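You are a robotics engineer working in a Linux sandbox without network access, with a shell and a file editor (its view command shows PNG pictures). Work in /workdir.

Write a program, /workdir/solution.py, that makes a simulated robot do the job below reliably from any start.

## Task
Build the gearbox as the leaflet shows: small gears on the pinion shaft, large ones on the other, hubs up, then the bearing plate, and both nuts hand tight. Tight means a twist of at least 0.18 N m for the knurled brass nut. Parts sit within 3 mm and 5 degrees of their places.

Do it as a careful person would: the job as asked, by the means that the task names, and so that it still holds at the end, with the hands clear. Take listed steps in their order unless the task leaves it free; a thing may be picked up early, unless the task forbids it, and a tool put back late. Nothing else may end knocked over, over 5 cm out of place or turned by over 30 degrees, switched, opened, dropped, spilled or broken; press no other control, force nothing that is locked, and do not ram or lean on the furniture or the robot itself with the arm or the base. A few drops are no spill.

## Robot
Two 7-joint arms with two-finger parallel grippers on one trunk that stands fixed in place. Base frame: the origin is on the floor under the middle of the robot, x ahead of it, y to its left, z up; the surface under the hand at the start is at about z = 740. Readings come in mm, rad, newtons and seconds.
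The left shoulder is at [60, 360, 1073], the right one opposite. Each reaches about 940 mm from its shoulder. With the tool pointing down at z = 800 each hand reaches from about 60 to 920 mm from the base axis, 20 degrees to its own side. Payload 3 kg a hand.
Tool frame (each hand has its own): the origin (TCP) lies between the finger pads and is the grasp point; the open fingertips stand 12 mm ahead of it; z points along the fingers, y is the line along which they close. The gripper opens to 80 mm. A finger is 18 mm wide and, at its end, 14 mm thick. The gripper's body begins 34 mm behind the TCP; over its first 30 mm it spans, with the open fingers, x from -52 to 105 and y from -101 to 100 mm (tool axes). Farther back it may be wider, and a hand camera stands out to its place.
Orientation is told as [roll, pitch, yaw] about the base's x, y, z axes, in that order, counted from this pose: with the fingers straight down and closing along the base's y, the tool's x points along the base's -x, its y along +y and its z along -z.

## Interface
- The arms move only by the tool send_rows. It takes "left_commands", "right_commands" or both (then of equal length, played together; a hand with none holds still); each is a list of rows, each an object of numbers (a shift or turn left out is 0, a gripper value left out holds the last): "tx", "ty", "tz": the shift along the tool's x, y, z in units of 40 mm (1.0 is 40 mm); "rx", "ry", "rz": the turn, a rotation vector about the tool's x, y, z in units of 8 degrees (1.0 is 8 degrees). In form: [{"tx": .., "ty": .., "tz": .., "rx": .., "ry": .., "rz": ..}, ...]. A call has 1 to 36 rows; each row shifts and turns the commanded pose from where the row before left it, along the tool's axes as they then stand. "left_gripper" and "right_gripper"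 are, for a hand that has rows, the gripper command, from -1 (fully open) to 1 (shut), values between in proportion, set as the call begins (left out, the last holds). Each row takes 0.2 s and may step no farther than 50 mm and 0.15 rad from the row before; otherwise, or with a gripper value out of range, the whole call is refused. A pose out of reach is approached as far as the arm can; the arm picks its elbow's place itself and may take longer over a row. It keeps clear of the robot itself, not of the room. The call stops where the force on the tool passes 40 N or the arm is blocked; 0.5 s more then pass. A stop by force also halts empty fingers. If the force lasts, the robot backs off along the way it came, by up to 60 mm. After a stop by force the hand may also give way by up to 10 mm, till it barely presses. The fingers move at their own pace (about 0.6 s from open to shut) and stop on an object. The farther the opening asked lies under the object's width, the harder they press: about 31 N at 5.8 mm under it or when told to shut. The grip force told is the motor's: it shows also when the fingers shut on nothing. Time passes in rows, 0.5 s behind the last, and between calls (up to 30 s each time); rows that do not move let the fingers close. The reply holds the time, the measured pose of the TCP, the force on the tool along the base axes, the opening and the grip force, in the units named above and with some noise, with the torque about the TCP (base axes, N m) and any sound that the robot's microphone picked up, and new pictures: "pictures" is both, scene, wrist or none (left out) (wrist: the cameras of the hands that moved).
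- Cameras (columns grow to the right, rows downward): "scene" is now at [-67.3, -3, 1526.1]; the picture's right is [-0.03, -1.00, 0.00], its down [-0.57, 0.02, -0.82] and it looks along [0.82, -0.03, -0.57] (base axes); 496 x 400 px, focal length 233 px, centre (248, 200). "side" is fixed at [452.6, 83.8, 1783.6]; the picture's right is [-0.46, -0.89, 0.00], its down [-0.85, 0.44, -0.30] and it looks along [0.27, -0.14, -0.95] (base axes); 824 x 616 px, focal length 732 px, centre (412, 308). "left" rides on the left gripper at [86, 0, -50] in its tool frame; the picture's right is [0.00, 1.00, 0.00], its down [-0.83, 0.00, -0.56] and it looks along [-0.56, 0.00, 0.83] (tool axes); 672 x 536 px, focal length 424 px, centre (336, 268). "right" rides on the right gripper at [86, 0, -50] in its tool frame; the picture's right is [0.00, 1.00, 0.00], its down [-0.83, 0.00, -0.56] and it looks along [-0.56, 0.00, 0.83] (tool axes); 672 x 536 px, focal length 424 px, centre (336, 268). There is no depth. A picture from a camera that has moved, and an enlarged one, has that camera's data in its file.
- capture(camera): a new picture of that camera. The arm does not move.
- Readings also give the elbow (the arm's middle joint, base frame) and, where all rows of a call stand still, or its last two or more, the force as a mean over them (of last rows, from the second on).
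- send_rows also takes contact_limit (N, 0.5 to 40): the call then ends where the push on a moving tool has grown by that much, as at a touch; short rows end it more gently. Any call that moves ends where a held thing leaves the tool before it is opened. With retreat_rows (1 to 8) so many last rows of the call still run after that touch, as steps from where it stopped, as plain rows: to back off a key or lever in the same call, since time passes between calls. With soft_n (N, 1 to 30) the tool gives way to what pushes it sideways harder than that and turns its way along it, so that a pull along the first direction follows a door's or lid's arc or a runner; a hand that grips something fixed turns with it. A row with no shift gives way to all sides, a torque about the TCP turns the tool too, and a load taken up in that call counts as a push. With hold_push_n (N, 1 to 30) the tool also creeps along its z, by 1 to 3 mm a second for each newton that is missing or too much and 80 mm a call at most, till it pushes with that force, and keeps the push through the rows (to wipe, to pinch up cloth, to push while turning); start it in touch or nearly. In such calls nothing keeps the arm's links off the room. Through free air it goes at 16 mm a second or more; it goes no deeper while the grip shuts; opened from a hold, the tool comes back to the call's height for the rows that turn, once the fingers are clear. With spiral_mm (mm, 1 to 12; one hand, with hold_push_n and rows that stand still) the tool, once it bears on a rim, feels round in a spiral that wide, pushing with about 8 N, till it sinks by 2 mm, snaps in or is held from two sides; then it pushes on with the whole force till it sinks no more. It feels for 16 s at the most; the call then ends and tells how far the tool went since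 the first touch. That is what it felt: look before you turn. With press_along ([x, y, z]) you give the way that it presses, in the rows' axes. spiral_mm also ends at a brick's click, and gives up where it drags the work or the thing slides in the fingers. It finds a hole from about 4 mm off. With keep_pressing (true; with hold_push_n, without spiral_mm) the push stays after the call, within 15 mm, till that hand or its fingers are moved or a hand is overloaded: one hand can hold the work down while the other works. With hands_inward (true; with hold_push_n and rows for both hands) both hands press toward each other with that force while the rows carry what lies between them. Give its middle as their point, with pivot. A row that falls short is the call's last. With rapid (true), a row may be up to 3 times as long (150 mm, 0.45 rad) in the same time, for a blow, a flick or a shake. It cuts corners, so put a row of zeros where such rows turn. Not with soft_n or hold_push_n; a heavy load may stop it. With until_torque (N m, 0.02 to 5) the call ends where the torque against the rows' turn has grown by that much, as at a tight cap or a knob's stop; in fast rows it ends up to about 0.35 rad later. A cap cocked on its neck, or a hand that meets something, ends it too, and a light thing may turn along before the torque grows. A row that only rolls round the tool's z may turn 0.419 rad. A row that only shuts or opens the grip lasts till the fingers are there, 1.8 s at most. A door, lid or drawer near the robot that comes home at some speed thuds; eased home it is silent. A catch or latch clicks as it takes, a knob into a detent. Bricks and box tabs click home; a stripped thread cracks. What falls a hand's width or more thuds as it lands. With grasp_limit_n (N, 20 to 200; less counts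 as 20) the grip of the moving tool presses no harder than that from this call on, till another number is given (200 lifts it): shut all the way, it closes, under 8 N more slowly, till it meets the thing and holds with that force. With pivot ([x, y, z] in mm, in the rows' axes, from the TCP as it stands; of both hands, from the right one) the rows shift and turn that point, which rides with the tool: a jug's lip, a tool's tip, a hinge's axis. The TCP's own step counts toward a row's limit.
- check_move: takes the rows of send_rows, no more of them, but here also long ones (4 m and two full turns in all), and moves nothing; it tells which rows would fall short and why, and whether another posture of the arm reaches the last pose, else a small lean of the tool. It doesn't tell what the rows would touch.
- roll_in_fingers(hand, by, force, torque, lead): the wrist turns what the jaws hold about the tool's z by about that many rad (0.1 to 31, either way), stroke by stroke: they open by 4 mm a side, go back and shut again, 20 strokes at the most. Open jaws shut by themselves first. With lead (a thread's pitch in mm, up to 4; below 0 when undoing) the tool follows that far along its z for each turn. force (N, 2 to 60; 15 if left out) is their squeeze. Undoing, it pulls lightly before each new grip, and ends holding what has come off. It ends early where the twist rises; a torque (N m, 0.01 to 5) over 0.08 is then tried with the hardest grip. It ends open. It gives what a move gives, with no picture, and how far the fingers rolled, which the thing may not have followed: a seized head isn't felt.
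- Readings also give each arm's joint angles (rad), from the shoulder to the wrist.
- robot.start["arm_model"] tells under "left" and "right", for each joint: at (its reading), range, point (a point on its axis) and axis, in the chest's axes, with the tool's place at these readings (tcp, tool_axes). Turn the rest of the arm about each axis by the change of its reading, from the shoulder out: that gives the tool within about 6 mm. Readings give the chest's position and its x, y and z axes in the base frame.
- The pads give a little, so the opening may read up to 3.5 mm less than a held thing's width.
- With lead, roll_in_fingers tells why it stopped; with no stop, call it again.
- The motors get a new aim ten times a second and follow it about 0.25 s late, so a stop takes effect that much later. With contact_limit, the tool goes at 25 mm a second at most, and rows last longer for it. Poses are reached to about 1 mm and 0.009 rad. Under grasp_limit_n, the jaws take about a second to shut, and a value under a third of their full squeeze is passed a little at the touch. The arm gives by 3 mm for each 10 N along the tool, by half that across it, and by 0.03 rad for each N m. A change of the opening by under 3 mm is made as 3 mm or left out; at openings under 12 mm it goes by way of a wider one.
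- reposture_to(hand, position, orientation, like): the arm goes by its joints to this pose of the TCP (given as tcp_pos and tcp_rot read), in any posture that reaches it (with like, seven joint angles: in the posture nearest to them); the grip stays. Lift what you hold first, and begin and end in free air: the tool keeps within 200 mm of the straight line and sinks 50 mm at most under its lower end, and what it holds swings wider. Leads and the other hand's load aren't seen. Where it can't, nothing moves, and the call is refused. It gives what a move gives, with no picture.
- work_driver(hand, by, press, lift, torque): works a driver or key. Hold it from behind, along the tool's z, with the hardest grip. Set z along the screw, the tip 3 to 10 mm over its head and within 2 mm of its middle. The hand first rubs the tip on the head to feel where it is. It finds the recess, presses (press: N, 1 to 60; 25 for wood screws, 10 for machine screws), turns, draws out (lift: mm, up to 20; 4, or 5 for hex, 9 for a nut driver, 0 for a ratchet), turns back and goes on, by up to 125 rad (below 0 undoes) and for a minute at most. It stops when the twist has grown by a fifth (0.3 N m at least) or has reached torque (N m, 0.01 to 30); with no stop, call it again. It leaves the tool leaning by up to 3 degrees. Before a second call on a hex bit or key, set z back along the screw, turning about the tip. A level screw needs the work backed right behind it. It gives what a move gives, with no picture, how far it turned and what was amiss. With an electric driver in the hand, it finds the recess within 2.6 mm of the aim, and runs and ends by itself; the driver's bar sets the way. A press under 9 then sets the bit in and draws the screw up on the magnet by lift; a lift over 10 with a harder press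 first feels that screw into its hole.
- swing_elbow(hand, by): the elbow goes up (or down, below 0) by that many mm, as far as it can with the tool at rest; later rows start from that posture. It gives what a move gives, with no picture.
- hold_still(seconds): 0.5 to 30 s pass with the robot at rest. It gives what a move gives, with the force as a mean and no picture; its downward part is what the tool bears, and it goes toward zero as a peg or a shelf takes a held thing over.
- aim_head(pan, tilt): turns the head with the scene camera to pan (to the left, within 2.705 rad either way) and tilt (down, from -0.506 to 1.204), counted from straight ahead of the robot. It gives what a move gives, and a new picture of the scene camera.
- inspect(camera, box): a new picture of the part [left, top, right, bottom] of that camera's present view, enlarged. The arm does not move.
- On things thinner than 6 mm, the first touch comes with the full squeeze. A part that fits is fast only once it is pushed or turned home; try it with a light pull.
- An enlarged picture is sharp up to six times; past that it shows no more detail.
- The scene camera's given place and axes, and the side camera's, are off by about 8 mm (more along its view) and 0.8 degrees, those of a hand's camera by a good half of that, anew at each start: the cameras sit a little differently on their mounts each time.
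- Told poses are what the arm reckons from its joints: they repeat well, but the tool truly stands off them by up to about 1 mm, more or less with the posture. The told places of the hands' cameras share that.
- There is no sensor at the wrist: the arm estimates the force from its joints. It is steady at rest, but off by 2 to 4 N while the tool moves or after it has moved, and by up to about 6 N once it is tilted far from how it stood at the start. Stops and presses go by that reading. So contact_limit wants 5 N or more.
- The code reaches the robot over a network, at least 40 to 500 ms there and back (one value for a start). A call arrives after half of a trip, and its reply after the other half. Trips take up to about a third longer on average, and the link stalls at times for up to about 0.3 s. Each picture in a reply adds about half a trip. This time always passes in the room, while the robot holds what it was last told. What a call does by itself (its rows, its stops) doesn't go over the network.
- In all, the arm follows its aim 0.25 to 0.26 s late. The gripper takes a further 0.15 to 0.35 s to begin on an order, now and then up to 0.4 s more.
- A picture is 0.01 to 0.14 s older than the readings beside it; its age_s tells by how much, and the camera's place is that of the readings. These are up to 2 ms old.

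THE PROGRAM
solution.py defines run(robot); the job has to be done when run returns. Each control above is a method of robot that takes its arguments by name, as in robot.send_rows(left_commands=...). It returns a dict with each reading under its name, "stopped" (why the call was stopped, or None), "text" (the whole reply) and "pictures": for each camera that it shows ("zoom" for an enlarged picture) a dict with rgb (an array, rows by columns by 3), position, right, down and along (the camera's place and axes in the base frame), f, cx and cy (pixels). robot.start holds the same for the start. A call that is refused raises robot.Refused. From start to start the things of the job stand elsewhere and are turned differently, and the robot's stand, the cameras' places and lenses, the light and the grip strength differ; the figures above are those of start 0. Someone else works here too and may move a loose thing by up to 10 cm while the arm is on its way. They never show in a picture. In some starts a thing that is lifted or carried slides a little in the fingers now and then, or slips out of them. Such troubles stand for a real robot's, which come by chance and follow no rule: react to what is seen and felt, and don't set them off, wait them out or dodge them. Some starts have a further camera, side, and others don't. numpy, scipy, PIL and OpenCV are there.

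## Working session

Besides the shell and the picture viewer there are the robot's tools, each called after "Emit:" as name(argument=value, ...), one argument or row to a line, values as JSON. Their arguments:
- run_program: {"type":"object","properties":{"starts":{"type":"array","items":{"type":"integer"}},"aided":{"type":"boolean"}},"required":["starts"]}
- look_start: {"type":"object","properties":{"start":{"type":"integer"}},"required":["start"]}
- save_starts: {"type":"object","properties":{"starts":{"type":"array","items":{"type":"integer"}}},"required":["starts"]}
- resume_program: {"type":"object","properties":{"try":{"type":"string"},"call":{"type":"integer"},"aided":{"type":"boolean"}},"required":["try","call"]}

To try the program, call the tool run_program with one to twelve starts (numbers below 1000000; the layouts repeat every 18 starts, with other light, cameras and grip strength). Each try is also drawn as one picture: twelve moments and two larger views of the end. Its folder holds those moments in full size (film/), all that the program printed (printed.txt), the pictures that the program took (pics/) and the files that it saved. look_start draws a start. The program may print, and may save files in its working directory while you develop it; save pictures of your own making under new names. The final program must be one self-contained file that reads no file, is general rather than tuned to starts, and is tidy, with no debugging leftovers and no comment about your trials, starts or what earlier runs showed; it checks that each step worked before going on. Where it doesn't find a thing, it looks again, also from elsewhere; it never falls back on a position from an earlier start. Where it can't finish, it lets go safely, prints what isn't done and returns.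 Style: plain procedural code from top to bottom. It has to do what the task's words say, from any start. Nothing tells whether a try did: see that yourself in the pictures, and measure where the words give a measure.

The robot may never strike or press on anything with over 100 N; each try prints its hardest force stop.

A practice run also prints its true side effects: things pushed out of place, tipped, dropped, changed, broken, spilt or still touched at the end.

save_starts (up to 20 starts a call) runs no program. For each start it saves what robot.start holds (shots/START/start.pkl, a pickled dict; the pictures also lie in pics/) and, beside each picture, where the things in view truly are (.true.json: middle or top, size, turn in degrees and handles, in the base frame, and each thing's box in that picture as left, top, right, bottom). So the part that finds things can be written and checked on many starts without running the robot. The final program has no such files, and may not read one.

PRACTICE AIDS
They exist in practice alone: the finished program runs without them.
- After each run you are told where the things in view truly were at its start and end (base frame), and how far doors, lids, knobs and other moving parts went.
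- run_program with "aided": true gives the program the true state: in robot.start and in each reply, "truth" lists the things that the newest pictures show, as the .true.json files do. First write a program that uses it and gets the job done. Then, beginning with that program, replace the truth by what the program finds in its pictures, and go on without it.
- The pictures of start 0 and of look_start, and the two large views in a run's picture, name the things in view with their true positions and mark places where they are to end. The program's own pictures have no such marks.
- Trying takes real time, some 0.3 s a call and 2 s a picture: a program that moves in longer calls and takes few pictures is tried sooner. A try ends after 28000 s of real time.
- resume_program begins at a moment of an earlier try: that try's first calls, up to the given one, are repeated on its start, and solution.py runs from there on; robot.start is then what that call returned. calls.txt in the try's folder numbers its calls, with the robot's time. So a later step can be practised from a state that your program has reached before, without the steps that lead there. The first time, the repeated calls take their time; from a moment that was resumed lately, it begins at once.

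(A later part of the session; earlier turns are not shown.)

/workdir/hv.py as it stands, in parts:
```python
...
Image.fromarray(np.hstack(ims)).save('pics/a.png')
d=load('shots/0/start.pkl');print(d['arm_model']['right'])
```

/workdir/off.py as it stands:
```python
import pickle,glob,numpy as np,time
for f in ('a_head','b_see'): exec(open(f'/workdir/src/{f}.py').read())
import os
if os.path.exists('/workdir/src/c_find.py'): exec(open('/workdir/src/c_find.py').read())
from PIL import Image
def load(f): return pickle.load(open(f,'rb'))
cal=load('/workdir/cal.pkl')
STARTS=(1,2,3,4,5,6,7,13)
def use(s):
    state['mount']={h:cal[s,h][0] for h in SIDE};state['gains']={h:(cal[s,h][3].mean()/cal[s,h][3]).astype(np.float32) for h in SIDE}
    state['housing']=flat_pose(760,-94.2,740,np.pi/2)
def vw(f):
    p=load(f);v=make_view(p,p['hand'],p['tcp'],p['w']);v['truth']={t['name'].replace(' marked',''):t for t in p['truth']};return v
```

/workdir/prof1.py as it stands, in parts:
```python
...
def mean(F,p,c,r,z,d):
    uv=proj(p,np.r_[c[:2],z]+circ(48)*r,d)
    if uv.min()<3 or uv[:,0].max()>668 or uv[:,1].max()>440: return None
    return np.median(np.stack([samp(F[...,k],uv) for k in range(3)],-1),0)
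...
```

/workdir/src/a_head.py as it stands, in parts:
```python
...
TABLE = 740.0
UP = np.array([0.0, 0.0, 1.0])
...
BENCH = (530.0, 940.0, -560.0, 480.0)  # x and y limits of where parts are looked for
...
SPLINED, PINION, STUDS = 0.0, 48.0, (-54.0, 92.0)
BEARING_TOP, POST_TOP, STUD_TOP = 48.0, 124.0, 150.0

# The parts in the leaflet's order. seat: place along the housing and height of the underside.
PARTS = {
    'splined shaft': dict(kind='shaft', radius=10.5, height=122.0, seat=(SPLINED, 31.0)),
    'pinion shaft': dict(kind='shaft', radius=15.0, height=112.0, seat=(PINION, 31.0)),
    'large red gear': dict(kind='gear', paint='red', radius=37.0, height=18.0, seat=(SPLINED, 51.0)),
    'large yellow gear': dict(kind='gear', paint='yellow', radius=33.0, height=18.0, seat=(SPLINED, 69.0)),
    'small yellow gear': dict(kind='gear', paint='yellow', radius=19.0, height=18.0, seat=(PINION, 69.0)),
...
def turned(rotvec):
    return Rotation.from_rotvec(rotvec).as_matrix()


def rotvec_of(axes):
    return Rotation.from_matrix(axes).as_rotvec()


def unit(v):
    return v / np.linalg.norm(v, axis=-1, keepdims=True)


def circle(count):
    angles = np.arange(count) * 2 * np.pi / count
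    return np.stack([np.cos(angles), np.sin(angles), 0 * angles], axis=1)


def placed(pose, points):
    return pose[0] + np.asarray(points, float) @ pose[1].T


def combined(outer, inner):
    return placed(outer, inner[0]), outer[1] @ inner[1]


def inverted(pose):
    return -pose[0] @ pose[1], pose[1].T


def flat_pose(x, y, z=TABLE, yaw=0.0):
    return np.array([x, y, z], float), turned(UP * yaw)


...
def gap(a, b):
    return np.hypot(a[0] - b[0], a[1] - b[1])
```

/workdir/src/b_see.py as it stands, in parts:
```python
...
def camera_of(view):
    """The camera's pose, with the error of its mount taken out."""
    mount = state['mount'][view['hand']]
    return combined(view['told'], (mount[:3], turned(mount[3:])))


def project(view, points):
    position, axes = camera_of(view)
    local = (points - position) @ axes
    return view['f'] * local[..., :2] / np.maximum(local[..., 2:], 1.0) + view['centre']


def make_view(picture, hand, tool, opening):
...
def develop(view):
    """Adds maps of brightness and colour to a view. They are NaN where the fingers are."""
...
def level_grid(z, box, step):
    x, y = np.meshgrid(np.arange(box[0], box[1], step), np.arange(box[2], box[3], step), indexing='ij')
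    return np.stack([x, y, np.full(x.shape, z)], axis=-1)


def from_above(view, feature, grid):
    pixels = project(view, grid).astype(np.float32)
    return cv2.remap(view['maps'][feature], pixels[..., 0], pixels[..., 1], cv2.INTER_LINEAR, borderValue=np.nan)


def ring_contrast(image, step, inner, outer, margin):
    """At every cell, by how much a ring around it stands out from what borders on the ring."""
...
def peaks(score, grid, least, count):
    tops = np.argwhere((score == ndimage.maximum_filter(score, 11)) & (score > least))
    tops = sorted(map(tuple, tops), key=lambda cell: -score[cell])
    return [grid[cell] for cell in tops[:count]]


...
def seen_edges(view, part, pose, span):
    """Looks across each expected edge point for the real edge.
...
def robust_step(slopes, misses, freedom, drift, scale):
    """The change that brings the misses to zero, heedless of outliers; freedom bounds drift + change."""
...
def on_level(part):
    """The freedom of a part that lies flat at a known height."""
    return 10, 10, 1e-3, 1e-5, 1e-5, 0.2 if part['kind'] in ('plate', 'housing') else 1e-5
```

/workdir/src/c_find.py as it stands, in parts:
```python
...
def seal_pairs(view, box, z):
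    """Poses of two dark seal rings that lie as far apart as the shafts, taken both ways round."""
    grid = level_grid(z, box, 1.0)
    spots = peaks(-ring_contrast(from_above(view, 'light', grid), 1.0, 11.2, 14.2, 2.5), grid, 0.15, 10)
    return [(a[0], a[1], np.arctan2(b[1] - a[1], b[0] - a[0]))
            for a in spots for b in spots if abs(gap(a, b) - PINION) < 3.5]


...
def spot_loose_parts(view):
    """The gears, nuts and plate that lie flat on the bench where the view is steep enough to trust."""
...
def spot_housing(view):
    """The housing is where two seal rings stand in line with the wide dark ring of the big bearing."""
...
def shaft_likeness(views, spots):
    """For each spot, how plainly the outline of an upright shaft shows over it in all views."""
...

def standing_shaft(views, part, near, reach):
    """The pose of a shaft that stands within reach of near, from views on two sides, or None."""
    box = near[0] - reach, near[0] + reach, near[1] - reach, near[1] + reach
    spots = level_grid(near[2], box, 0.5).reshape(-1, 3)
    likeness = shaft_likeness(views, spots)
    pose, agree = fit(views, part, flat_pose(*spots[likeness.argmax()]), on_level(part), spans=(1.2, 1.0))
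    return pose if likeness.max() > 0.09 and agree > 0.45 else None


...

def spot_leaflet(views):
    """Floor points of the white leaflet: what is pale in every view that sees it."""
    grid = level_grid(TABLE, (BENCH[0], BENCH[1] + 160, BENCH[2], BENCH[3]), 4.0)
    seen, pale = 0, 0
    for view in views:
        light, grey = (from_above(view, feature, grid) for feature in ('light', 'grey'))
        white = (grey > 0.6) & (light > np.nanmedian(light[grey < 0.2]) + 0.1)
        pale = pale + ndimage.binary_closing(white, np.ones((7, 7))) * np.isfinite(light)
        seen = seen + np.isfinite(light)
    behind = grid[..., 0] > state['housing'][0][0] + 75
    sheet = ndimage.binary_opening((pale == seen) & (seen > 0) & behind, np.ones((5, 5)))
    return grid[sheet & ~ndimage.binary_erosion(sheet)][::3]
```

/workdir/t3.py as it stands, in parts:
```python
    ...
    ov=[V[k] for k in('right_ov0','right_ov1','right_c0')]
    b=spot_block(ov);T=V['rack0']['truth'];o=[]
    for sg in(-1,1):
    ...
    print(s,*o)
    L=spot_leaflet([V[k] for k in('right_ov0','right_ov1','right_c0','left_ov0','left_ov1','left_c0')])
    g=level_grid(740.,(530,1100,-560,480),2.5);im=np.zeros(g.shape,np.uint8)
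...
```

View /workdir/pics/a.png

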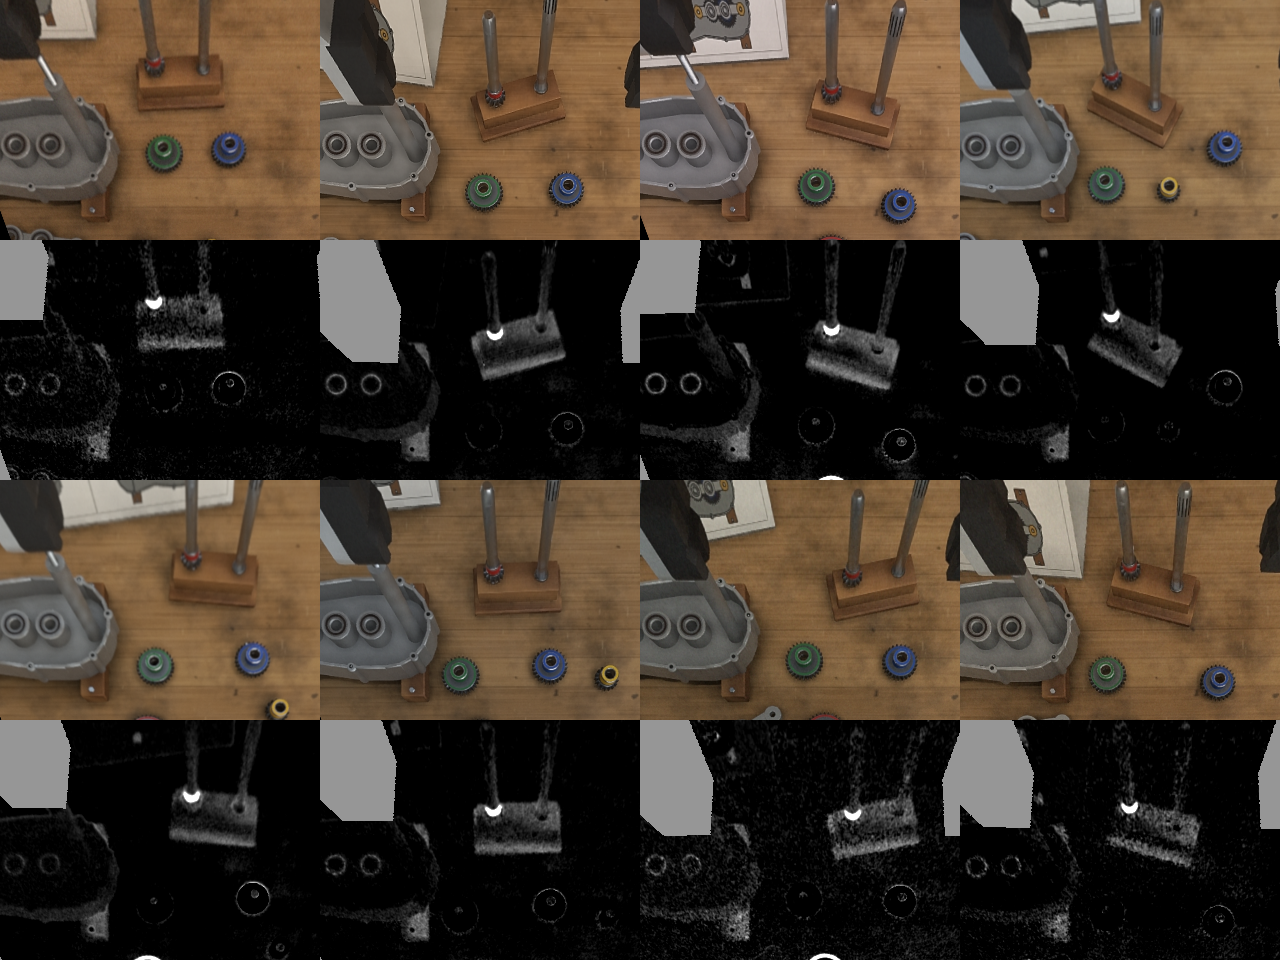

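```bash
cd /workdir && python - <<'E'
s=open('src/c_find.py').read()
a=s.index('def standing_shaft');b=s.index('def spot_leaflet')
s=s[:a]+'''def standing_shaft(views, part, spots):
    """The pose of a shaft that stands on one of the spots, from views on two sides, or None."""
    likeness = shaft_likeness(views, spots)
    pose, agree = fit(views, part, flat_pose(*spots[likeness.argmax()]), on_level(part), spans=(1.2, 1.0))
    DBG.append((round(likeness.max(),2),round(agree,2)))
    return pose if likeness.max() > 0.09 and agree > 0.45 else None


def spots_around(middle, least, most, step=0.6):
    spots = level_grid(middle[2], (middle[0] - most, middle[0] + most, middle[1] - most, middle[1] + most), step)
    distance = np.linalg.norm(spots - middle, axis=-1)
    return spots[(distance >= least) & (distance <= most)]


def spot_red_bands(view):
    """Where the pinion shaft may stand in its block, going by small patches of red."""
    grid = level_grid(TABLE + 39, BENCH, 2.0)
    red = ring_contrast(np.minimum(from_above(view, 'red', grid), 0.4), 2.0, 0.0, 9.0, 14.0)
    eye = camera_of(view)[0]
    return [(spot + 8 * unit(spot - eye)) * (1, 1, 0) + IN_BLOCK * UP for spot in peaks(red, grid, 0.06, 12)]


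'''+s[b:]
open('src/c_find.py','w').write(s)
s=open('src/a_head.py').read()
s=s.replace("STUD_TOP = 48.0, 124.0, 150.0\n","STUD_TOP = 48.0, 124.0, 150.0\nIN_BLOCK, BLOCK_PITCH = TABLE + 8.0, 70.0  # the height of the shafts' feet in their block, and their spacing\n")
open('src/a_head.py','w').write(s)
s=open('t3.py').read()
a=s.index("    b=spot_block");b=s.index("    L=spot_leaf")
s=s[:a]+'''    T=V['rack0']['truth'];DBG=[]
    bands=spot_red_bands(V['right_ov0']);red=V['right_ov0']['truth']['large red gear']['centre']
    bands=[b for b in bands if gap(b,red)>55]
    print(s,[np.round(b[:2]-T['pinion shaft']['centre'][:2]) for b in bands])
    for vs in (ov,[V['right_c3'],V['rack0']],[V['rack_pin'],V['rack_spl']],[V['right_ov0'],V['rack0']]):
        DBG=[];q=standing_shaft(vs,PARTS['pinion shaft'],spots_around(bands[0],0,14));r=None
        if q is not None: r=standing_shaft(vs,PARTS['splined shaft'],spots_around(q[0],67,73))
        print('    ',None if q is None else np.round(q[0][:2]-T['pinion shaft']['centre'][:2],1),None if r is None else np.round(r[0][:2]-T['splined shaft']['centre'][:2],1),np.array(DBG).tolist())
'''+s[b:]
open('t3.py','w').write(s)
E
python t3.py
```

```text
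1 [array([ 1., -0.])]
     [ 0.8 -0.4] [ 1.3 -0.4] [[0.17000000178813934, 0.65], [0.18000000715255737, 0.53]]
     None None [[0.17000000178813934, 0.39]]
     [-0.6 -0.1] [-0.5 -0.2] [[0.2800000011920929, 0.57], [0.27000001072883606, 0.63]]
     [6.8 1.7] [ 2.4 -0.5] [[0.30000001192092896, 0.74], [0.30000001192092896, 0.78]]
2 [array([-0., -2.])]
     [-1.1 -0.6] [-2.  -1.3] [[0.15000000596046448, 0.78], [0.25, 0.73]]
     [-2.5  0.4] [ 7.6 -1.3] [[0.18000000715255737, 0.51], [0.12999999523162842, 0.82]]
     [-0.4  1. ] [-0.2 -0.3] [[0.27000001072883606, 0.75], [0.25999999046325684, 0.71]]
     None None [[0.25, 0.38]]
3 [array([ 2., -1.])]
     [-0.5 -0.4] None [[0.17000000178813934, 0.68], [0.09000000357627869, 0.88]]
     [7.5 1.2] [ 4.  -1.9] [[0.12999999523162842, 1.0], [0.12999999523162842, 1.0]]
     [0.5 0.3] [ 0.3 -0.7] [[0.28999999165534973, 0.83], [0.27000001072883606, 0.88]]
     [ 0.7 -0.4] [ 6.9 -2.9] [[0.30000001192092896, 0.7], [0.30000001192092896, 0.99]]
4 [array([1., 1.])]
     [-1.   1.7] [1.4 0.7] [[0.17000000178813934, 0.49], [0.17000000178813934, 0.56]]
     [1.3 1. ] [ 8.  -1.4] [[0.1599999964237213, 0.64], [0.12999999523162842, 0.9]]
     [0.5 0.6] [0.2 0.1] [[0.28999999165534973, 0.49], [0.25999999046325684, 0.7]]
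     [13.9  2.8] [1.5 0.4] [[0.28999999165534973, 0.71], [0.1599999964237213, 0.71]]
5 [array([2., 1.])]
     [0.3 1.6] None [[0.15000000596046448, 0.49], [0.09000000357627869, 0.44]]
     [12.5  2.7] None [[0.11999999731779099, 0.87], [0.07999999821186066, 0.55]]
     [0.2 0.5] [0.7 0.5] [[0.25999999046325684, 0.55], [0.27000001072883606, 0.71]]
     [7.2 1.5] [ 4.9 -0.3] [[0.25999999046325684, 0.79], [0.28999999165534973, 0.75]]
6 [array([ 2., -2.])]
     [-0.7  0.2] [-0.5 -0.2] [[0.17000000178813934, 0.81], [0.2199999988079071, 0.74]]
     [-0.5 -0.2] [ 5.8 -1.4] [[0.1599999964237213, 0.82], [0.12999999523162842, 0.92]]
     [-0.2  0. ] [-0.3 -0.1] [[0.28999999165534973, 0.7], [0.2800000011920929, 0.91]]
     [2.8 0.5] [ 3.7 -0.8] [[0.30000001192092896, 0.78], [0.30000001192092896, 0.79]]
7 [array([-0., -0.])]
     [ 0.8 -0.7] None [[0.25999999046325684, 0.54], [0.09000000357627869, 0.84]]
     [7.5 1.9] [ 8.7 -2.1] [[0.12999999523162842, 1.0], [0.12999999523162842, 1.0]]
     [0.  0.4] [ 0.1 -0.2] [[0.25999999046325684, 0.68], [0.28999999165534973, 0.7]]
     [1.6 0.3] [ 4.4 -1.4] [[0.28999999165534973, 0.73], [0.30000001192092896, 0.75]]
13 [array([1., 1.])]
     [0.9 0.9] [2.1 1.2] [[0.17000000178813934, 0.78], [0.27000001072883606, 0.76]]
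     [1.8 0.1] [ 7.7 -1.4] [[0.25, 0.9], [0.12999999523162842, 0.98]]
     [-0.1 -0.3] [0.7 0.1] [[0.28999999165534973, 0.82], [0.27000001072883606, 0.77]]
     [12.   2.2] [-3.3  1.2] [[0.30000001192092896, 0.9], [0.25999999046325684, 0.73]]
```

View /workdir/pics/a.png

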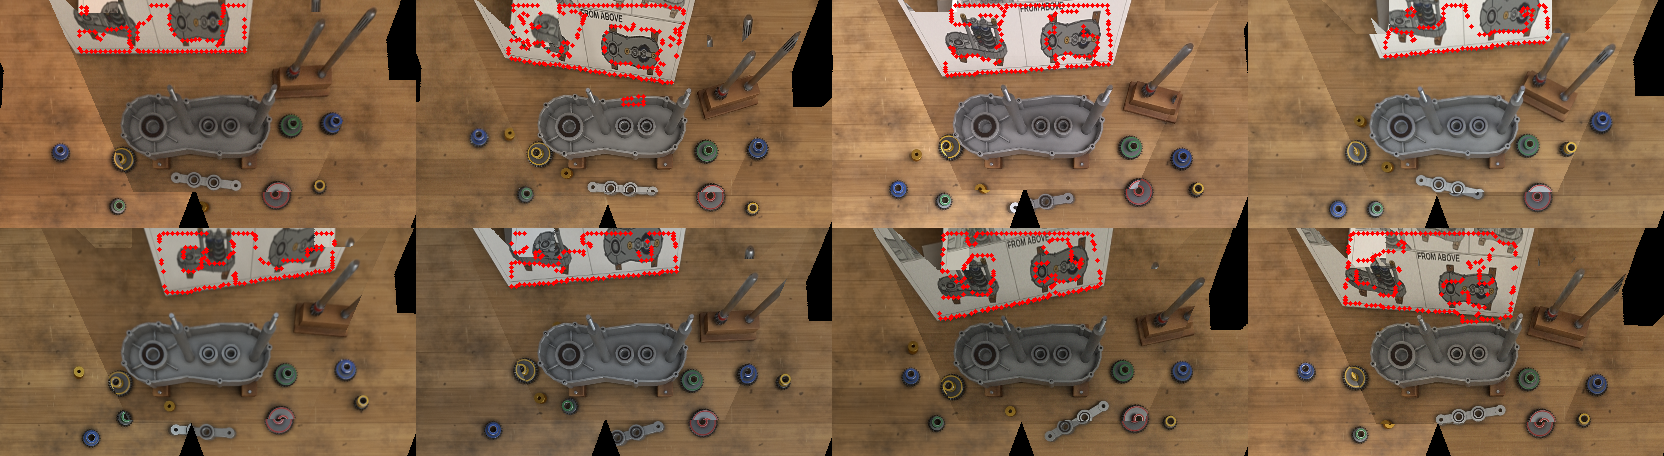

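```bash
cd /workdir && python - <<'E'
s=open('src/c_find.py').read()
s=s.replace("    DBG.append((round(likeness.max(),2),round(agree,2)))\n","").replace("agree > 0.45 else None","agree > 0.35 else None")
a=s.index("    behind = grid")
s=s[:a]+'''    local = placed(inverted(state['housing']), grid)
    behind = local[..., 1] < np.where(abs(local[..., 0] - 74) < 200, -110, -70)
    sheet = ndimage.binary_opening((pale == seen) & (seen > 0) & behind, np.ones((5, 5)))
    if sheet.sum() < 200:
        return np.zeros((0, 2))
    corners = cv2.convexHull(grid[sheet][:, :2].astype(np.float32))[:, 0]
    return np.vstack([np.linspace(a, b, int(gap(a, b) / 12) + 1, endpoint=False)
                      for a, b in zip(corners, np.roll(corners, 1, axis=0))])

'''
s=s.replace('"""Floor points of the white leaflet: what is pale in every view that sees it."""','"""Points round the white leaflet\'s footprint: what is pale in every view that sees it."""')
open('src/c_find.py','w').write(s)
import pickle;d=pickle.load(open('shots/0/start.pkl','rb'));print(d['arm_model']['left']['range'][6],d['arm_model']['left']['axis'][6],d['arm_model']['left']['at'])
E
cat > src/d_move.py <<'E'

# ---------------------------------------------------------------- moving the arms

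def command(control, **arguments):
    state['reply'] = getattr(state['robot'], control)(**arguments)
    return state['reply']


def tool_pose(hand):
    angles = state['reply'][hand + '_tcp_rot']
    return np.array(state['reply'][hand + '_tcp_pos'], float), Rotation.from_euler('xyz', angles).as_matrix() @ DOWN_AXES


def opening_of(hand):
    return state['reply'][hand + '_gripper_width']


def shoulder(hand):
    return np.array([60.0, 360.0 * SIDE[hand], 1073.0])


def turn_onto(a, b):
    """The least turn, as a rotation vector, that takes direction a to direction b."""
    axis = np.cross(a, b)
    return axis * np.arctan2(np.linalg.norm(axis), a @ b) / max(np.linalg.norm(axis), 1e-9)


def tool_axes(yaw, pitch=0.0, roll=0.0):
    """Fingers down and turned by yaw; pitch then tips them away from the camera's side, roll sideways."""
    return turned(UP * yaw) @ turned((0, -pitch, 0)) @ turned((roll, 0, 0)) @ DOWN_AXES


def middle_yaw(hand, position):
    """The yaw at which the last joint stands in the middle of its range."""
    away = position - shoulder(hand)
    return np.arctan2(away[1], away[0]) - SIDE[hand] * np.pi / 4


def yaw_and_lean(hand, pose):
    lean = turn_onto(-UP, pose[1][:, 2])
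    yaw = rotvec_of(turned(-lean) @ pose[1] @ DOWN_AXES)[2]
    middle = middle_yaw(hand, pose[0])
    return middle + (yaw - middle + np.pi) % (2 * np.pi) - np.pi, lean


def in_reach(hand, pose):
    wrist = pose[0] - 210 * pose[1][:, 2]
    back = shoulder(hand) - wrist
    wrist = wrist + 88 * unit(back - (back @ pose[1][:, 2]) * pose[1][:, 2])
    yaw = yaw_and_lean(hand, pose)[0]
    return np.linalg.norm(shoulder(hand) - wrist) < 706 and abs(yaw - middle_yaw(hand, pose[0])) < 2.7


def poses_between(hand, start, goal, step):
    (yaw0, lean0), (yaw1, lean1) = yaw_and_lean(hand, start), yaw_and_lean(hand, goal)
    swing = np.hypot(yaw1 - yaw0, np.linalg.norm(lean1 - lean0))
    count = int(max(np.linalg.norm(goal[0] - start[0]) / step, swing / 0.13)) + 1
    return [(start[0] + t * (goal[0] - start[0]),
             turned(lean0 + t * (lean1 - lean0)) @ tool_axes(yaw0 + t * (yaw1 - yaw0)))
            for t in np.arange(1, count + 1) / count]


def rows_along(poses):
    rows = []
    for before, after in zip(poses, poses[1:]):
        shift, turn = combined(inverted(before), after)
        values = [*(shift / 40), *(np.degrees(rotvec_of(turn)) / 8)]
        rows.append(dict(zip(('tx', 'ty', 'tz', 'rx', 'ry', 'rz'), map(float, values))))
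    return rows


def aim_of(hand):
    """The commanded pose, drawn a little towards the measured one so that it cannot drift."""
    measured, aim = tool_pose(hand), state['aim'].get(hand)
    if aim is None:
        return measured
    return aim[0] + 0.3 * (measured[0] - aim[0]), aim[1] @ turned(0.3 * rotvec_of(aim[1].T @ measured[1]))


def send(hand, rows, opening=None, **options):
    if opening is not None:
        options[hand + '_gripper'] = 1 - opening / 40
    reply = command('send_rows', **{hand + '_commands': rows}, **options)
    if reply['stopped']:
        state['aim'][hand] = None
    return reply


def move(hand, *goals, step=40.0, **options):
    """Moves the tool in straight lines through the goals. Gives why it stopped short, or None."""
    poses = [aim_of(hand)]
    for goal in goals:
        poses += poses_between(hand, poses[-1], goal, step)
    rows = rows_along(poses)
    state['aim'][hand] = goals[-1]
    for first in range(0, len(rows), 36):
        reply = send(hand, rows[first:first + 36], **options)
        if reply['stopped']:
            return reply['stopped']
    if np.linalg.norm(tool_pose(hand)[0] - goals[-1][0]) > 6:
        state['aim'][hand] = None
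        return 'fell short'
    return None


def raised(pose, by):
    return pose[0] + by * UP, pose[1]


def feel_down(hand, goal, limit=8.0):
    """Moves slowly to the goal. Tells whether a touch ended the move."""
    return move(hand, goal, step=4.0, contact_limit=limit) is not None


def set_opening(hand, opening):
    send(hand, [{}], opening)
    return opening_of(hand)


def look(hand):
    reply = send(hand, [{}], pictures='wrist')
    return make_view(reply['pictures'][hand], hand, tool_pose(hand), opening_of(hand))


# ---------------------------------------------------------------- keeping clear of things

def hand_points(opening):
    """Points on the skin of the fingers, the gripper's body, its camera and the wrist, in tool axes."""
    half = opening / 2
    fingers = [(x, side * (half + y), z) for side in (-1, 1) for x in (-9.5, 0, 9.5)
               for y, z in ((0, 12), (7, 12), (14, 12), (16, 2), (19, -6), (23, -15), (26, -24))]
    palm = [(x, y, -34) for x in (-20, -10, 0, 10, 20) for y in np.linspace(-101, 101, 19)]
    body = [(x, y, z) for x in (-25, 25) for y in np.linspace(-101, 101, 9) for z in (-75, -115, -160)]
    fittings = [(x, y, z) for x, z in ((-52, -42), (-36, -42), (-52, -82), (40, -75), (58, -64), (75, -52),
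                                       (93, -47), (111, -56), (111, -85)) for y in (-18, 0, 18)]
    wrist = [point * 48 - z * UP for point in circle(12) for z in (105, 170)]
    return np.array(fingers + palm + body + fittings + wrist, float)


def columns_of(part):
    """Upright cylinders (x, y, radius, top) that enclose a part, in its own frame."""
    if part['kind'] == 'plate':
        return ([(x, 0, 19, 12) for x in (SPLINED, PINION)]
                + [(x, 0, 13, 10) for x in (STUDS[0], -40, -26, 24, 76, STUDS[1])])
    if part['kind'] == 'gear':
        return [(0, 0, part['radius'], 9.5), (0, 0, 13, 18)]
    if part['kind'] == 'shaft':
        return [(0, 0, part['radius'], 36), (0, 0, 7.5, part['height'])]
    if part['kind'] == 'block':
        return [(x, y, 24, 24) for x in (-48, -16, 16, 48) for y in (-16, 16)]
    if part['kind'] == 'housing':
        tub = [(x, 0, radius, 52) for x, radius in ((-20, 69), (5, 67), (35, 64), (65, 60), (100, 56), (135, 60), (168, 69))]
        feet = [(x + dx, y, 13, 25) for x in (-53, 151) for dx in (-7, 7) for y in (-90, -72, -54, 54, 72, 90)]
        return tub + feet + [(x, 0, 11, POST_TOP) for x in STUDS] + [(x, 0, 4, STUD_TOP) for x in STUDS]
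    return [(0, 0, part['radius'], part['height'])]


def obstacles(but=None):
    things = [(PARTS[name], pose) for name, pose in state['poses'].items() if name != but]
    things += [(dict(kind=kind), state[kind]) for kind in ('housing', 'block') if kind in state]
    columns = [(x, y, 7.0, 1050.0) for x, y in state['leaflet']]
    for part, pose in things:
        for x, y, radius, top in columns_of(part):
            point = placed(pose, (x, y, top))
            columns.append((point[0], point[1], radius, point[2]))
    return np.array(columns).reshape(-1, 4)


def clearance(points, columns):
    """How far the points keep from the columns; below zero where they cut into one."""
    points = points.reshape(-1, 3)
    middle = points.mean(axis=0)
    near = np.hypot(*(columns[:, :2] - middle[:2]).T) - columns[:, 2] < np.hypot(*(points - middle)[:, :2].T).max() + 30
    columns = columns[near & (columns[:, 3] > points[:, 2].min() - 30)]
    beside = np.hypot(points[:, None, 0] - columns[:, 0], points[:, None, 1] - columns[:, 1]) - columns[:, 2]
    return np.maximum(beside, points[:, None, 2] - columns[:, 3]).min(initial=30.0)


def load_points(hand):
    """Points on the underside and skin of what the hand holds, in tool axes."""
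    if hand not in state['held']:
        return np.zeros((0, 3))
    name, hold = state['held'][hand]
    return placed(hold, np.vstack([np.vstack([circle(12) * radius, (0, 0, 0)]) + (x, y, 0)
                                   for x, y, radius, _ in columns_of(PARTS[name])]))


def travel(hand, goal, **options):
    """Takes the tool to the goal by way of the lowest level at which hand and load pass over everything."""
    start = aim_of(hand)
    body = np.vstack([hand_points(max(opening_of(hand), options.get('opening') or 0)), load_points(hand)])
    columns = obstacles()
    ends = min(clearance(placed(pose, body), columns) for pose in (start, goal))
    lowest = max(start[0][2], goal[0][2])
    for level in np.arange(lowest, max(lowest, 1040) + 16, 15):
        up, over = raised(start, level - start[0][2]), raised(goal, level - goal[0][2])
        if all(clearance(placed(pose, body), columns) > min(18, ends - 1) for pose in poses_between(hand, up, over, 15)):
            break
    goals = [pose for pose, end in ((up, start), (over, goal)) if level > end[0][2] + 1]
    return move(hand, *goals, goal, step=30.0 if hand in state['held'] else 45.0, **options)


def park(hand):
    travel(hand, (np.array([480.0, 400.0 * SIDE[hand], 1000.0]), tool_axes(0.0)))


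def use(hand):
    """Gives one hand the bench to itself."""
    if state.get('working') != hand:
        park('left' if hand == 'right' else 'right')
        state['working'] = hand


def look_from(hand, position, yaw=0.0, pitch=0.0, opening=80):
    use(hand)
    travel(hand, (np.array(position, float), tool_axes(yaw, pitch)), opening=opening)
    return look(hand)

E
cat > src/e_survey.py <<'E'

# ---------------------------------------------------------------- getting to know the bench

def find_housing():
    for x, y, pitch in ((640, -30, 0.0), (590, -30, -0.1), (680, -150, 0.0), (660, 90, 0.0), (720, -50, 0.0)):
        view = look_from('right', (x, y, 1040), pitch=pitch)
        pose = spot_housing(view)
        if pose is not None:
            state['housing'] = pose
            return
    raise RuntimeError('the housing is not to be found')


def adjust_mount(views):
    """Fits the camera's mount and the housing's place to the bearings' seal rings in all views."""
    hand, drift = views[0]['hand'], np.zeros(9)
    freedom = 4, 4, 9, 0.008, 0.008, 0.008, *((10, 10, 0.1) if hand == 'right' else (1, 1, 0.005))
    housing = state['housing']
    for span in (None, None, 1.5, 1.0):
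        slopes, misses = [], []
        for view in views:
            camera = camera_of(view)
            guess = housing
            if span is None:
                box = housing[0][0] - 90, housing[0][0] + 90, housing[0][1] - 90, housing[0][1] + 90
                poses = [flat_pose(x, y, TABLE, yaw) for x, y, yaw in seal_pairs(view, box, TABLE + BEARING_TOP)]
                guess = min(poses, key=lambda pose: gap(pose[0], housing[0]), default=housing)
            points, planes, miss = seen_edges(view, HOUSING, guess, span or 2.0)
            moved = placed(housing, placed(inverted(guess), points))
            misses.append(miss + ((moved - points) * planes).sum(axis=1))
            slopes.append(np.hstack([-planes @ camera[1], -np.cross(moved - camera[0], planes) @ camera[1],
                                     planes[:, :2], np.cross(moved - housing[0], planes)[:, 2:]]))
        slopes, misses = np.vstack(slopes), np.concatenate(misses)
        change = robust_step(slopes, misses, freedom, drift, (span or 8.0) / 4)
        drift += change
        state['mount'][hand] = drift[:6].copy()
        housing = housing[0] + (change[6], change[7], 0), turned(UP * change[8]) @ housing[1]
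    return housing, (abs(np.nan_to_num(misses + slopes @ change, nan=9.0)) < 0.4).mean()


def calibrate(hand):
    """Looks at the bearings from several sides to learn how the hand's camera sits and what it takes for grey."""
    seats = placed(state['housing'], (PINION / 2, 0, 0))
    inward = unit((shoulder(hand) - seats) * (1, 1, 0))
    middle = seats + (0 if hand == 'right' else 55) * inward
    views = [look_from(hand, middle + offset, yaw) for offset, yaw in (
        ((-60, 40, 290), 0.0), ((-60, -50 if hand == 'right' else 0, 290), 0.0), ((-10, 0, 190), 0.9 * SIDE[hand]),
        ((-10, 0, 190), -0.3 * SIDE[hand]), ((-10, 0, 190), -1.3 * SIDE[hand]))]
    housing, agree = adjust_mount(views)
    log('calibrate', hand, state['mount'][hand], housing[0], agree)
    if agree < 0.6:
        raise RuntimeError(f'the {hand} camera does not show the bearings plainly')
    if hand == 'right':
        state['housing'] = housing
    steel = placed(housing, np.vstack([circle(40) * 17 + (x, 0, BEARING_TOP) for x in (SPLINED, PINION)]))
    pixels = [project(view, steel).round().astype(int).clip(0, np.array(view['rgb'].shape[1::-1]) - 1) for view in views]
    grey = np.median(np.vstack([view['rgb'][p[:, 1], p[:, 0]] for view, p in zip(views, pixels)]), axis=0)
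    state['gains'][hand] = grey.mean() / grey
    for view in views[:2]:
        develop(view)
    return views[:2]


def note_parts(view):
    """Brings the places of the loose parts up to date from a view. Gives the names of those that it shows."""
    poses, noted = state['poses'], set()
    free = [name for name in PARTS if name not in state['fitted'] and all(name != n for n, _ in state['held'].values())]
    for name, pose, _ in sorted(spot_loose_parts(view), key=lambda found: -found[2]):
        if name == 'nut':
            nuts = [nut for nut in free if PARTS[nut]['kind'] == 'nut' and nut not in noted]
            name = min(nuts, key=lambda nut: gap(poses[nut][0], pose[0]) if nut in poses else 15, default=None)
        if name in free and name not in noted:
            poses[name] = pose
            noted.add(name)
    return noted


SURVEY = {
    'right': [((600, -290, 1040), 0.0, -0.1), ((560, -60, 1000), 0.0, -0.1)],
    'left': [((590, 290, 1040), 0.0, -0.1), ((790, 210, 1000), -1.2, 0.0), ((770, 250, 1000), 0.0, 0.0)],
}


def survey(hand):
    views = [look_from(hand, *stance) for stance in SURVEY[hand]]
    for view in views:
        note_parts(view)
    return views


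def find_shafts(views):
    """Finds the shafts in their block, from two near views of each patch of red that may be the pinion's band."""
    bands = [band for view in views if view['hand'] == 'right' for band in spot_red_bands(view)]
    red_gear = state['poses'].get('large red gear')
    for band in bands:
        if red_gear is not None and gap(band, red_gear[0]) < 55:
            continue
        sides = [look_from('right', band + (-70, y, 200), yaw, 0.1) for y, yaw in ((-130, 0.55), (20, -0.35))]
        pinion = standing_shaft(sides, PARTS['pinion shaft'], spots_around(band, 0, 14))
        if pinion is None:
            continue
        splined = standing_shaft(sides, PARTS['splined shaft'], spots_around(pinion[0], BLOCK_PITCH - 3, BLOCK_PITCH + 3))
        if splined is not None:
            state['poses'].update({'pinion shaft': pinion, 'splined shaft': splined})
            middle, along = (pinion[0] + splined[0]) / 2, pinion[0] - splined[0]
            state['block'] = flat_pose(middle[0], middle[1], TABLE, np.arctan2(along[1], along[0]))
            state['block views'] = sides
            return
    raise RuntimeError('the shafts are not to be found')

E
cat > src/f_job.py <<'E'

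# ---------------------------------------------------------------- picking up and putting down

GRIP_WIDTH = dict(shaft=15.0, gear=24.5, plate=21.5, nut=25.0)
TIP_HEIGHT = dict(gear=11.0, plate=3.5, nut=3.0)  # of the fingertips over the underside of a part that they hold


def grasp_pose(part, pose, axes):
    """The tool's pose that puts the fingertips on both sides of the part, with the tool in these axes."""
    if part['kind'] == 'shaft':
        return placed(pose, (0, 0, part['height'] - 15)), axes
    slope = axes[2, 0]
    tip = axes @ (-np.clip(10 * slope, -5, 5), 0, 12)
    lowest = 12 * axes[2, 2] - 9.5 * abs(slope) - 12 * abs(axes[2, 1])
    middle = placed(pose, (PINION / 2 if part['kind'] == 'plate' else 0, 0, TIP_HEIGHT[part['kind']]))
    return middle - (tip[0], tip[1], lowest), axes


def plan_grasp(hand, name, leaning):
    """The best grasp of a part as (merit, clearance, tool pose, opening), or None if the hand cannot reach it."""
    part, pose, columns = PARTS[name], state['poses'][name], obstacles(but=name)
    yaws = middle_yaw(hand, pose[0]) + np.arange(-2.6, 2.61, 0.1)
    leans = [(0.0, 0.0)] + [(pitch, 0.0) for size in (0.15, 0.3, 0.45, 0.6) for pitch in (size, -size) if leaning]
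    if part['kind'] == 'plate':
        yaws = np.arctan2(pose[1][1, 0], pose[1][0, 0]) + np.array([0, np.pi])
        leans += [(0.0, roll) for roll in (-0.15, -0.1, -0.05, 0.05, 0.1, 0.15)]
    liked = 0.0 if leaning else -SIDE[hand] * 0.8
    best = None
    for spare in (18.0, 10.0):
        opening = GRIP_WIDTH[part['kind']] + spare
        body = np.vstack([hand_points(opening), hand_points(opening - spare)[:42]])
        for pitch, roll in leans:
            cost = 16 * abs(pitch) + 30 * abs(roll) + (18 - spare) / 4
            for yaw in yaws:
                ideal = 10 - cost - 0.7 * abs(yaw - liked)
                if best is not None and ideal <= best[0]:
                    continue
                tool = grasp_pose(part, pose, tool_axes(yaw, pitch, roll))
                if in_reach(hand, tool) and in_reach(hand, raised(tool, 70)):
                    room = clearance(placed(tool, body), columns)
                    merit = ideal - max(10 - room, 0) - 4 * max(3 - room, 0)
                    if best is None or merit > best[0]:
                        best = merit, room, tool, opening
    return best


def sight(hand, name):
    """Looks at a part from where the hand is. Tells whether it shows; its pose is brought up to date."""
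    part, view = PARTS[name], look(hand)
    if part['kind'] == 'shaft':
        pose = standing_shaft([view] + state['block views'], part, spots_around(state['poses'][name][0], 0, 3))
        if pose is None or fit([view], part, pose, [1e-3] * 6, spans=(1.0,))[1] < 0.3:
            return False
        state['poses'][name] = pose
        return True
    pose, agree = fit([view], part, state['poses'][name], on_level(part))
    log('  sight', name, pose[0], agree)
    if agree > 0.7:
        state['poses'][name] = pose
        return True
    return name in note_parts(view)


def measure_hold(hand):
    """Measures how the part sits in the fingers. Tells whether it shows there."""
    name, hold = state['held'][hand]
    part, view = PARTS[name], look(hand)
    if opening_of(hand) < GRIP_WIDTH[part['kind']] - 4:
        return False
    freedom = 3, 0.5, 1e-3 if part['kind'] == 'shaft' else 3, 0.02, 0.1, 0.03 if part['kind'] == 'plate' else 1e-5
    pose, agree = fit([view], part, combined(view['tool'], hold), freedom, view['tool'])
    new = combined(inverted(view['tool']), pose)
    log('  hold', name, new[0], new[1][:, 2], 'was', hold[0], hold[1][:, 2], agree, opening_of(hand), truth_hold(hand, name))
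    keep(view, 'hold')
    if agree > 0.4 and part['kind'] != 'shaft':
        state['held'][hand] = name, new
    return True


def pick(hand, name, leaning):
    """Tries to take a part from where it was last seen. Tells whether the hand now holds it."""
    part = PARTS[name]
    use(hand)
    for _ in range(4):
        plan = plan_grasp(hand, name, leaning)
        if plan is None or plan[1] < 0:
            return False
        _, room, tool, opening = plan
        log('pick', hand, name, tool[0], yaw_and_lean(hand, tool), 'room', room, opening)
        planned = state['poses'][name]
        for height in (70, 40 if part['kind'] == 'shaft' else 22, 0):
            tool = grasp_pose(part, state['poses'][name], tool[1])
            if height == 70:
                stopped = travel(hand, raised(tool, height), opening=opening)
            else:
                stopped = feel_down(hand, raised(tool, height))
            seen = sight(hand, name) if height or part['kind'] != 'shaft' else True
            off = gap(grasp_pose(part, state['poses'][name], tool[1])[0], tool[0])
            if stopped or not seen or off > (3 if height else 1.5):
                log('  again', height, stopped, seen, off)
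                break
        else:
            width = set_opening(hand, 0)
            if abs(width - GRIP_WIDTH[part['kind']]) < 2.5:
                hold = combined(inverted(tool_pose(hand)), state['poses'].pop(name))
                state['held'][hand] = name, hold
                stopped = move(hand, raised(tool, 35 if part['kind'] == 'shaft' else 25), step=10.0)
                if measure_hold(hand):
                    return True
                raise RuntimeError(f'slipped on lifting {name}: {stopped}')
            log('  width', width)
            set_opening(hand, opening)
        now = tool_pose(hand)
        move(hand, raised(now, max(tool[0][2] + 70 - now[0][2], 0)))
        if not seen and not sight(hand, name):
            del state['poses'][name]
            return False
    return False


def tool_for(hand, position, yaw):
    """The tool's pose that stands the held part upright at the position, with the tool at about this yaw."""
    hold = state['held'][hand][1]
    axes = tool_axes(yaw)
    axes = turned(turn_onto(axes @ hold[1][:, 2], UP)) @ axes
    return position - axes @ hold[0], axes


def let_go(hand, spare=10.0):
    name, hold = state['held'].pop(hand)
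    state['poses'][name] = combined(tool_pose(hand), hold)
    set_opening(hand, GRIP_WIDTH[PARTS[name]['kind']] + spare)


def free_spot(hand):
    """Where on the bench the held part has most room, within the right hand's upright reach."""
    name = state['held'][hand][0]
    columns, best = obstacles(), None
    for spot in level_grid(TABLE, (570, 720, -330, 240), 10.0).reshape(-1, 3):
        room = (np.hypot(*(columns[:, :2] - spot[:2]).T) - columns[:, 2] * np.where(columns[:, 3] > 780, 1.3, 1)).min()
        merit = min(room - PARTS[name]['radius'], 30) - 0.02 * gap(spot, tool_pose(hand)[0])
        if (best is None or merit > best[0]) and gap(spot, shoulder('right')) < 765:
            for yaw in yaw_and_lean(hand, tool_pose(hand))[0] + np.array([0, 0.5, -0.5, 1.0, -1.0, 1.57, -1.57]):
                tool = tool_for(hand, spot, yaw)
                if in_reach(hand, tool) and clearance(placed(tool, hand_points(45)), columns) > 8:
                    best = merit, spot, yaw
                    break
    return best[1:]


def carry(hand, goal):
    stopped = travel(hand, goal)
    if stopped or not measure_hold(hand):
        raise RuntimeError(f'slipped in carrying {state["held"][hand][0]}: {stopped}')


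def put_down(hand):
    name = state['held'][hand][0]
    spot, yaw = free_spot(hand)
    log('put down', name, spot, yaw)
    carry(hand, tool_for(hand, spot + 15 * UP, yaw))
    feel_down(hand, tool_for(hand, spot - 2 * UP, yaw), 6.0)
    let_go(hand, 16.0)
    move(hand, raised(tool_pose(hand), 60))
    state['poses'][name] = flat_pose(*spot)


def search(name):
    for hand in ('right', 'left') * 2:
        if name not in state['poses']:
            survey(hand)
    if name not in state['poses']:
        raise RuntimeError(f'the {name} is not to be found')


def fetch(name):
    """Gets a part into the right hand, in a grasp that suits its fitting."""
    for _ in range(8):
        search(name)
        leaning = PARTS[name]['kind'] == 'shaft'
        plan = plan_grasp('right', name, leaning)
        if plan is not None and plan[1] > 3:
            if pick('right', name, leaning):
                return
            continue
        plans = [(plan_grasp(hand, name, True), hand) for hand in SIDE]
        plans = [(plan[0], hand) for plan, hand in plans if plan is not None and plan[1] >= 0]
        if not plans:
            raise RuntimeError(f'no hand can get at the {name}')
        hand = max(plans)[1]
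        if pick(hand, name, True):
            put_down(hand)
    raise RuntimeError(f'the {name} will not stay in the fingers')


# ---------------------------------------------------------------- fitting

def seat_of(name):
    x, height = PARTS[name]['seat']
    return combined(state['housing'], flat_pose(x, 0, height))


def housing_yaw():
    return np.arctan2(state['housing'][1][1, 0], state['housing'][1][0, 0])


def underside(hand):
    return combined(tool_pose(hand), state['held'][hand][1])[0][2]


def fit_part(name):
    part, seat = PARTS[name], seat_of(name)
    fetch(name)
    hand, yaw = 'right', housing_yaw()
    if part['kind'] == 'shaft':
        entry, yaw = TABLE + BEARING_TOP, yaw - np.pi / 2
    elif part['kind'] == 'gear':
        entry = TABLE + (153 if part['seat'][0] == SPLINED else 143)
    else:
        entry = TABLE + (153 if part['kind'] == 'plate' else STUD_TOP)

    def at(z):
        position = np.array([seat[0][0], seat[0][1], z])
        if part['kind'] == 'plate':
            return combined((position, seat[1]), inverted(state['held'][hand][1]))
        return tool_for(hand, position, yaw)

    carry(hand, at(entry + 12))
    move(hand, at(entry + 5), step=10.0)
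    lowest = seat[0][2] - 3
    if part['kind'] != 'shaft':
        lowest = max(lowest, TABLE + 122 - (at(0)[0][2]))
    touched = feel_down(hand, at(lowest), 6.0 if part['kind'] == 'nut' else 8.0)
    log('inserted', name, touched, underside(hand), 'seat', seat[0][2], 'entry', entry, state['reply']['right_ft_force'])
    if part['kind'] == 'nut':
        for _ in range(6):
            reply = command('roll_in_fingers', hand=hand, by=31, force=15, torque=0.27, lead=1.25)
            log('  roll', reply['stopped'], reply.get('fingers rolled'), tool_pose(hand)[0])
            if reply['stopped']:
                break
        state['held'].pop(hand)
        state['aim'][hand] = None
    else:
        let_go(hand)
    state['poses'][name] = seat
    state['fitted'].append(name)
    move(hand, raised(tool_pose(hand), 60))
    view = look_from(hand, seat[0] * (1, 1, 0) + (-45, 0, 945), 0.0, 0.1, 80)
    keep(view, 'seated')
    log('  seated', name, truth_of(name))


def run(robot):
    state.update(robot=robot, reply=robot.start, aim={}, held={}, poses={}, fitted=[], leaflet=[],
                 mount={hand: np.zeros(6) for hand in SIDE}, gains={hand: np.ones(3) for hand in SIDE})
    try:
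        find_housing()
        views = calibrate('right') + survey('right')
        views += calibrate('left') + survey('left')
        state['leaflet'] = spot_leaflet(views)
        find_shafts(views)
        log('poses', {name: pose[0] for name, pose in state['poses'].items()})
        for name in PARTS:
            fit_part(name)
    except (RuntimeError, robot.Refused) as why:
        log('FAILED', why)
        print('Not done:', why)
        send('right', [{}] * 5)
        log(truth_all())
        return
    park('right')
E
cat > src/z_debug.py <<'E'


# ---- debugging aids (development only)
import pickle as _pk
_f = open('log.txt', 'w')
_n = [0]
def _fmt(a):
    if isinstance(a, np.ndarray): return '[' + ' '.join(_fmt(v) for v in a) + ']'
    if isinstance(a, (float, np.floating)): return f'{a:.1f}' if abs(a) > 20 else f'{a:.2f}' if abs(a) > 1 else f'{a:.3f}'
    if isinstance(a, (tuple, list)): return '(' + ' '.join(_fmt(v) for v in a) + ')'
    if isinstance(a, dict): return '{' + ', '.join(f'{k}: {_fmt(v)}' for k, v in a.items()) + '}'
    return str(a)
def log(*a):
    print(f"{state['reply'].get('time_s', 0):.0f} #{_n[0]}", *map(_fmt, a), file=_f, flush=True)
_command = command
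def command(control, **arguments):
    _n[0] += 1
    reply = _command(control, **arguments)
    if reply.get('stopped') and 'contact_limit' not in arguments: log('   STOP', control, reply['stopped'][:150], [reply[h + '_tcp_pos'] for h in SIDE])
    for l in reply['text'].split('\n'):
        if 'sound' in l.lower() or 'heard' in l.lower(): log('   SOUND', l[:150])
    return reply
def truth_of(name):
    key = name.replace(' gear', '').replace('first ', '').replace('second ', '')
    return [(t['centre'], t['yaw'], t['tilt']) for t in state['reply'].get('truth') or [] if key in t['name']]
def truth_all():
    try:
        _n[0] += 1
        r = state['robot'].capture(camera='scene')
    except Exception: return None
    return [(t['name'][:14], t['centre'], t['tilt']) for t in r.get('truth') or []]
def truth_hold(hand, name):
    T = [(placed(inverted(tool_pose(hand)), c), t) for c, y, t in truth_of(name)]
    return ('TRUE', [(c, t) for c, t in T if np.linalg.norm(c) < 90])
def keep(view, tag):
    d = {k: v for k, v in view.items() if k != 'maps'}
    d['rgb'] = cv2.imencode('.png', view['rgb'])[1]
    d.update(mount=dict(state['mount']), gains=dict(state['gains']), housing=state.get('housing'), held=dict(state['held']), poses=dict(state['poses']), truth=state['reply'].get('truth'), fitted=list(state['fitted']))
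    _pk.dump(d, open(f'v{_n[0]:04d}_{tag}.pkl', 'wb'))
E
cat > build.sh <<'E'
cd /workdir && cat src/[a-f]_*.py src/z_debug.py > solution.py && python -c "import ast;ast.parse(open('solution.py').read())" && wc -l solution.py
E
sh build.sh; df -h /workdir | tail -1
```

```text
[-3.64774, 2.07694] [-0.0001, 0.0001, 1.0] [0.16074, -0.38101, 0.13788, 2.25339, 0.05376, 1.26624, 0.2721]
1082 solution.py
/dev/vda        252G  2.2G   80G   3% /
```

Emit:
run_program(
  starts=[1],
  aided=true,
)

```text
start 1: the program ran to its end; ended at 22 s after 13 calls; force stops 0; side effects: none; picture: runs/012_start1/film.png
truly, at the start (base frame, mm): pinion shaft middle [887.0, -235.0, 804.0], turned -87.0 degrees; splined shaft middle [890.0, -305.0, 809.0], turned -87.0 degrees; large red marked gear middle [609.0, -213.0, 749.0], turned -58.0 degrees; large yellow marked gear middle [698.0, 169.0, 749.0], turned -106.0 degrees; small yellow marked gear middle [629.0, -318.0, 749.0], turned 63.0 degrees; large green marked gear middle [780.0, -245.0, 749.0], turned -171.0 degrees; small green marked gear middle [581.0, 186.0, 749.0], turned 140.0 degrees; large blue marked gear middle [786.0, -346.0, 749.0], turned -142.0 degrees; small blue marked gear middle [714.0, 327.0, 749.0], turned 152.0 degrees; bearing plate middle [644.0, -37.0, 746.0], turned -98.0 degrees; knurled brass nut middle [580.0, -33.0, 747.0], turned 10.0 degrees; knurled brass nut middle [773.0, 150.0, 747.0], turned 13.0 degrees; shaft block middle [888.0, -270.0, 752.0], turned -87.0 degrees
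truly, at the end (base frame, mm): pinion shaft middle [887.0, -235.0, 804.0], turned -87.0 degrees; splined shaft middle [890.0, -305.0, 809.0], turned -87.0 degrees; large red marked gear middle [609.0, -213.0, 749.0], turned -58.0 degrees; large yellow marked gear middle [698.0, 169.0, 749.0], turned -106.0 degrees; small yellow marked gear middle [629.0, -318.0, 749.0], turned 63.0 degrees; large green marked gear middle [780.0, -245.0, 749.0], turned -171.0 degrees; small green marked gear middle [581.0, 186.0, 749.0], turned 140.0 degrees; large blue marked gear middle [786.0, -346.0, 749.0], turned -142.0 degrees; small blue marked gear middle [714.0, 327.0, 749.0], turned 152.0 degrees; bearing plate middle [644.0, -37.0, 746.0], turned -98.0 degrees; knurled brass nut middle [580.0, -33.0, 747.0], turned 10.0 degrees; knurled brass nut middle [773.0, 150.0, 747.0], turned 13.0 degrees; shaft block middle [888.0, -270.0, 752.0], turned -87.0 degrees; leaflet middle [1058.0, 74.0, 873.0], turned -90.0 degrees
Not done: the housing is not to be found
```

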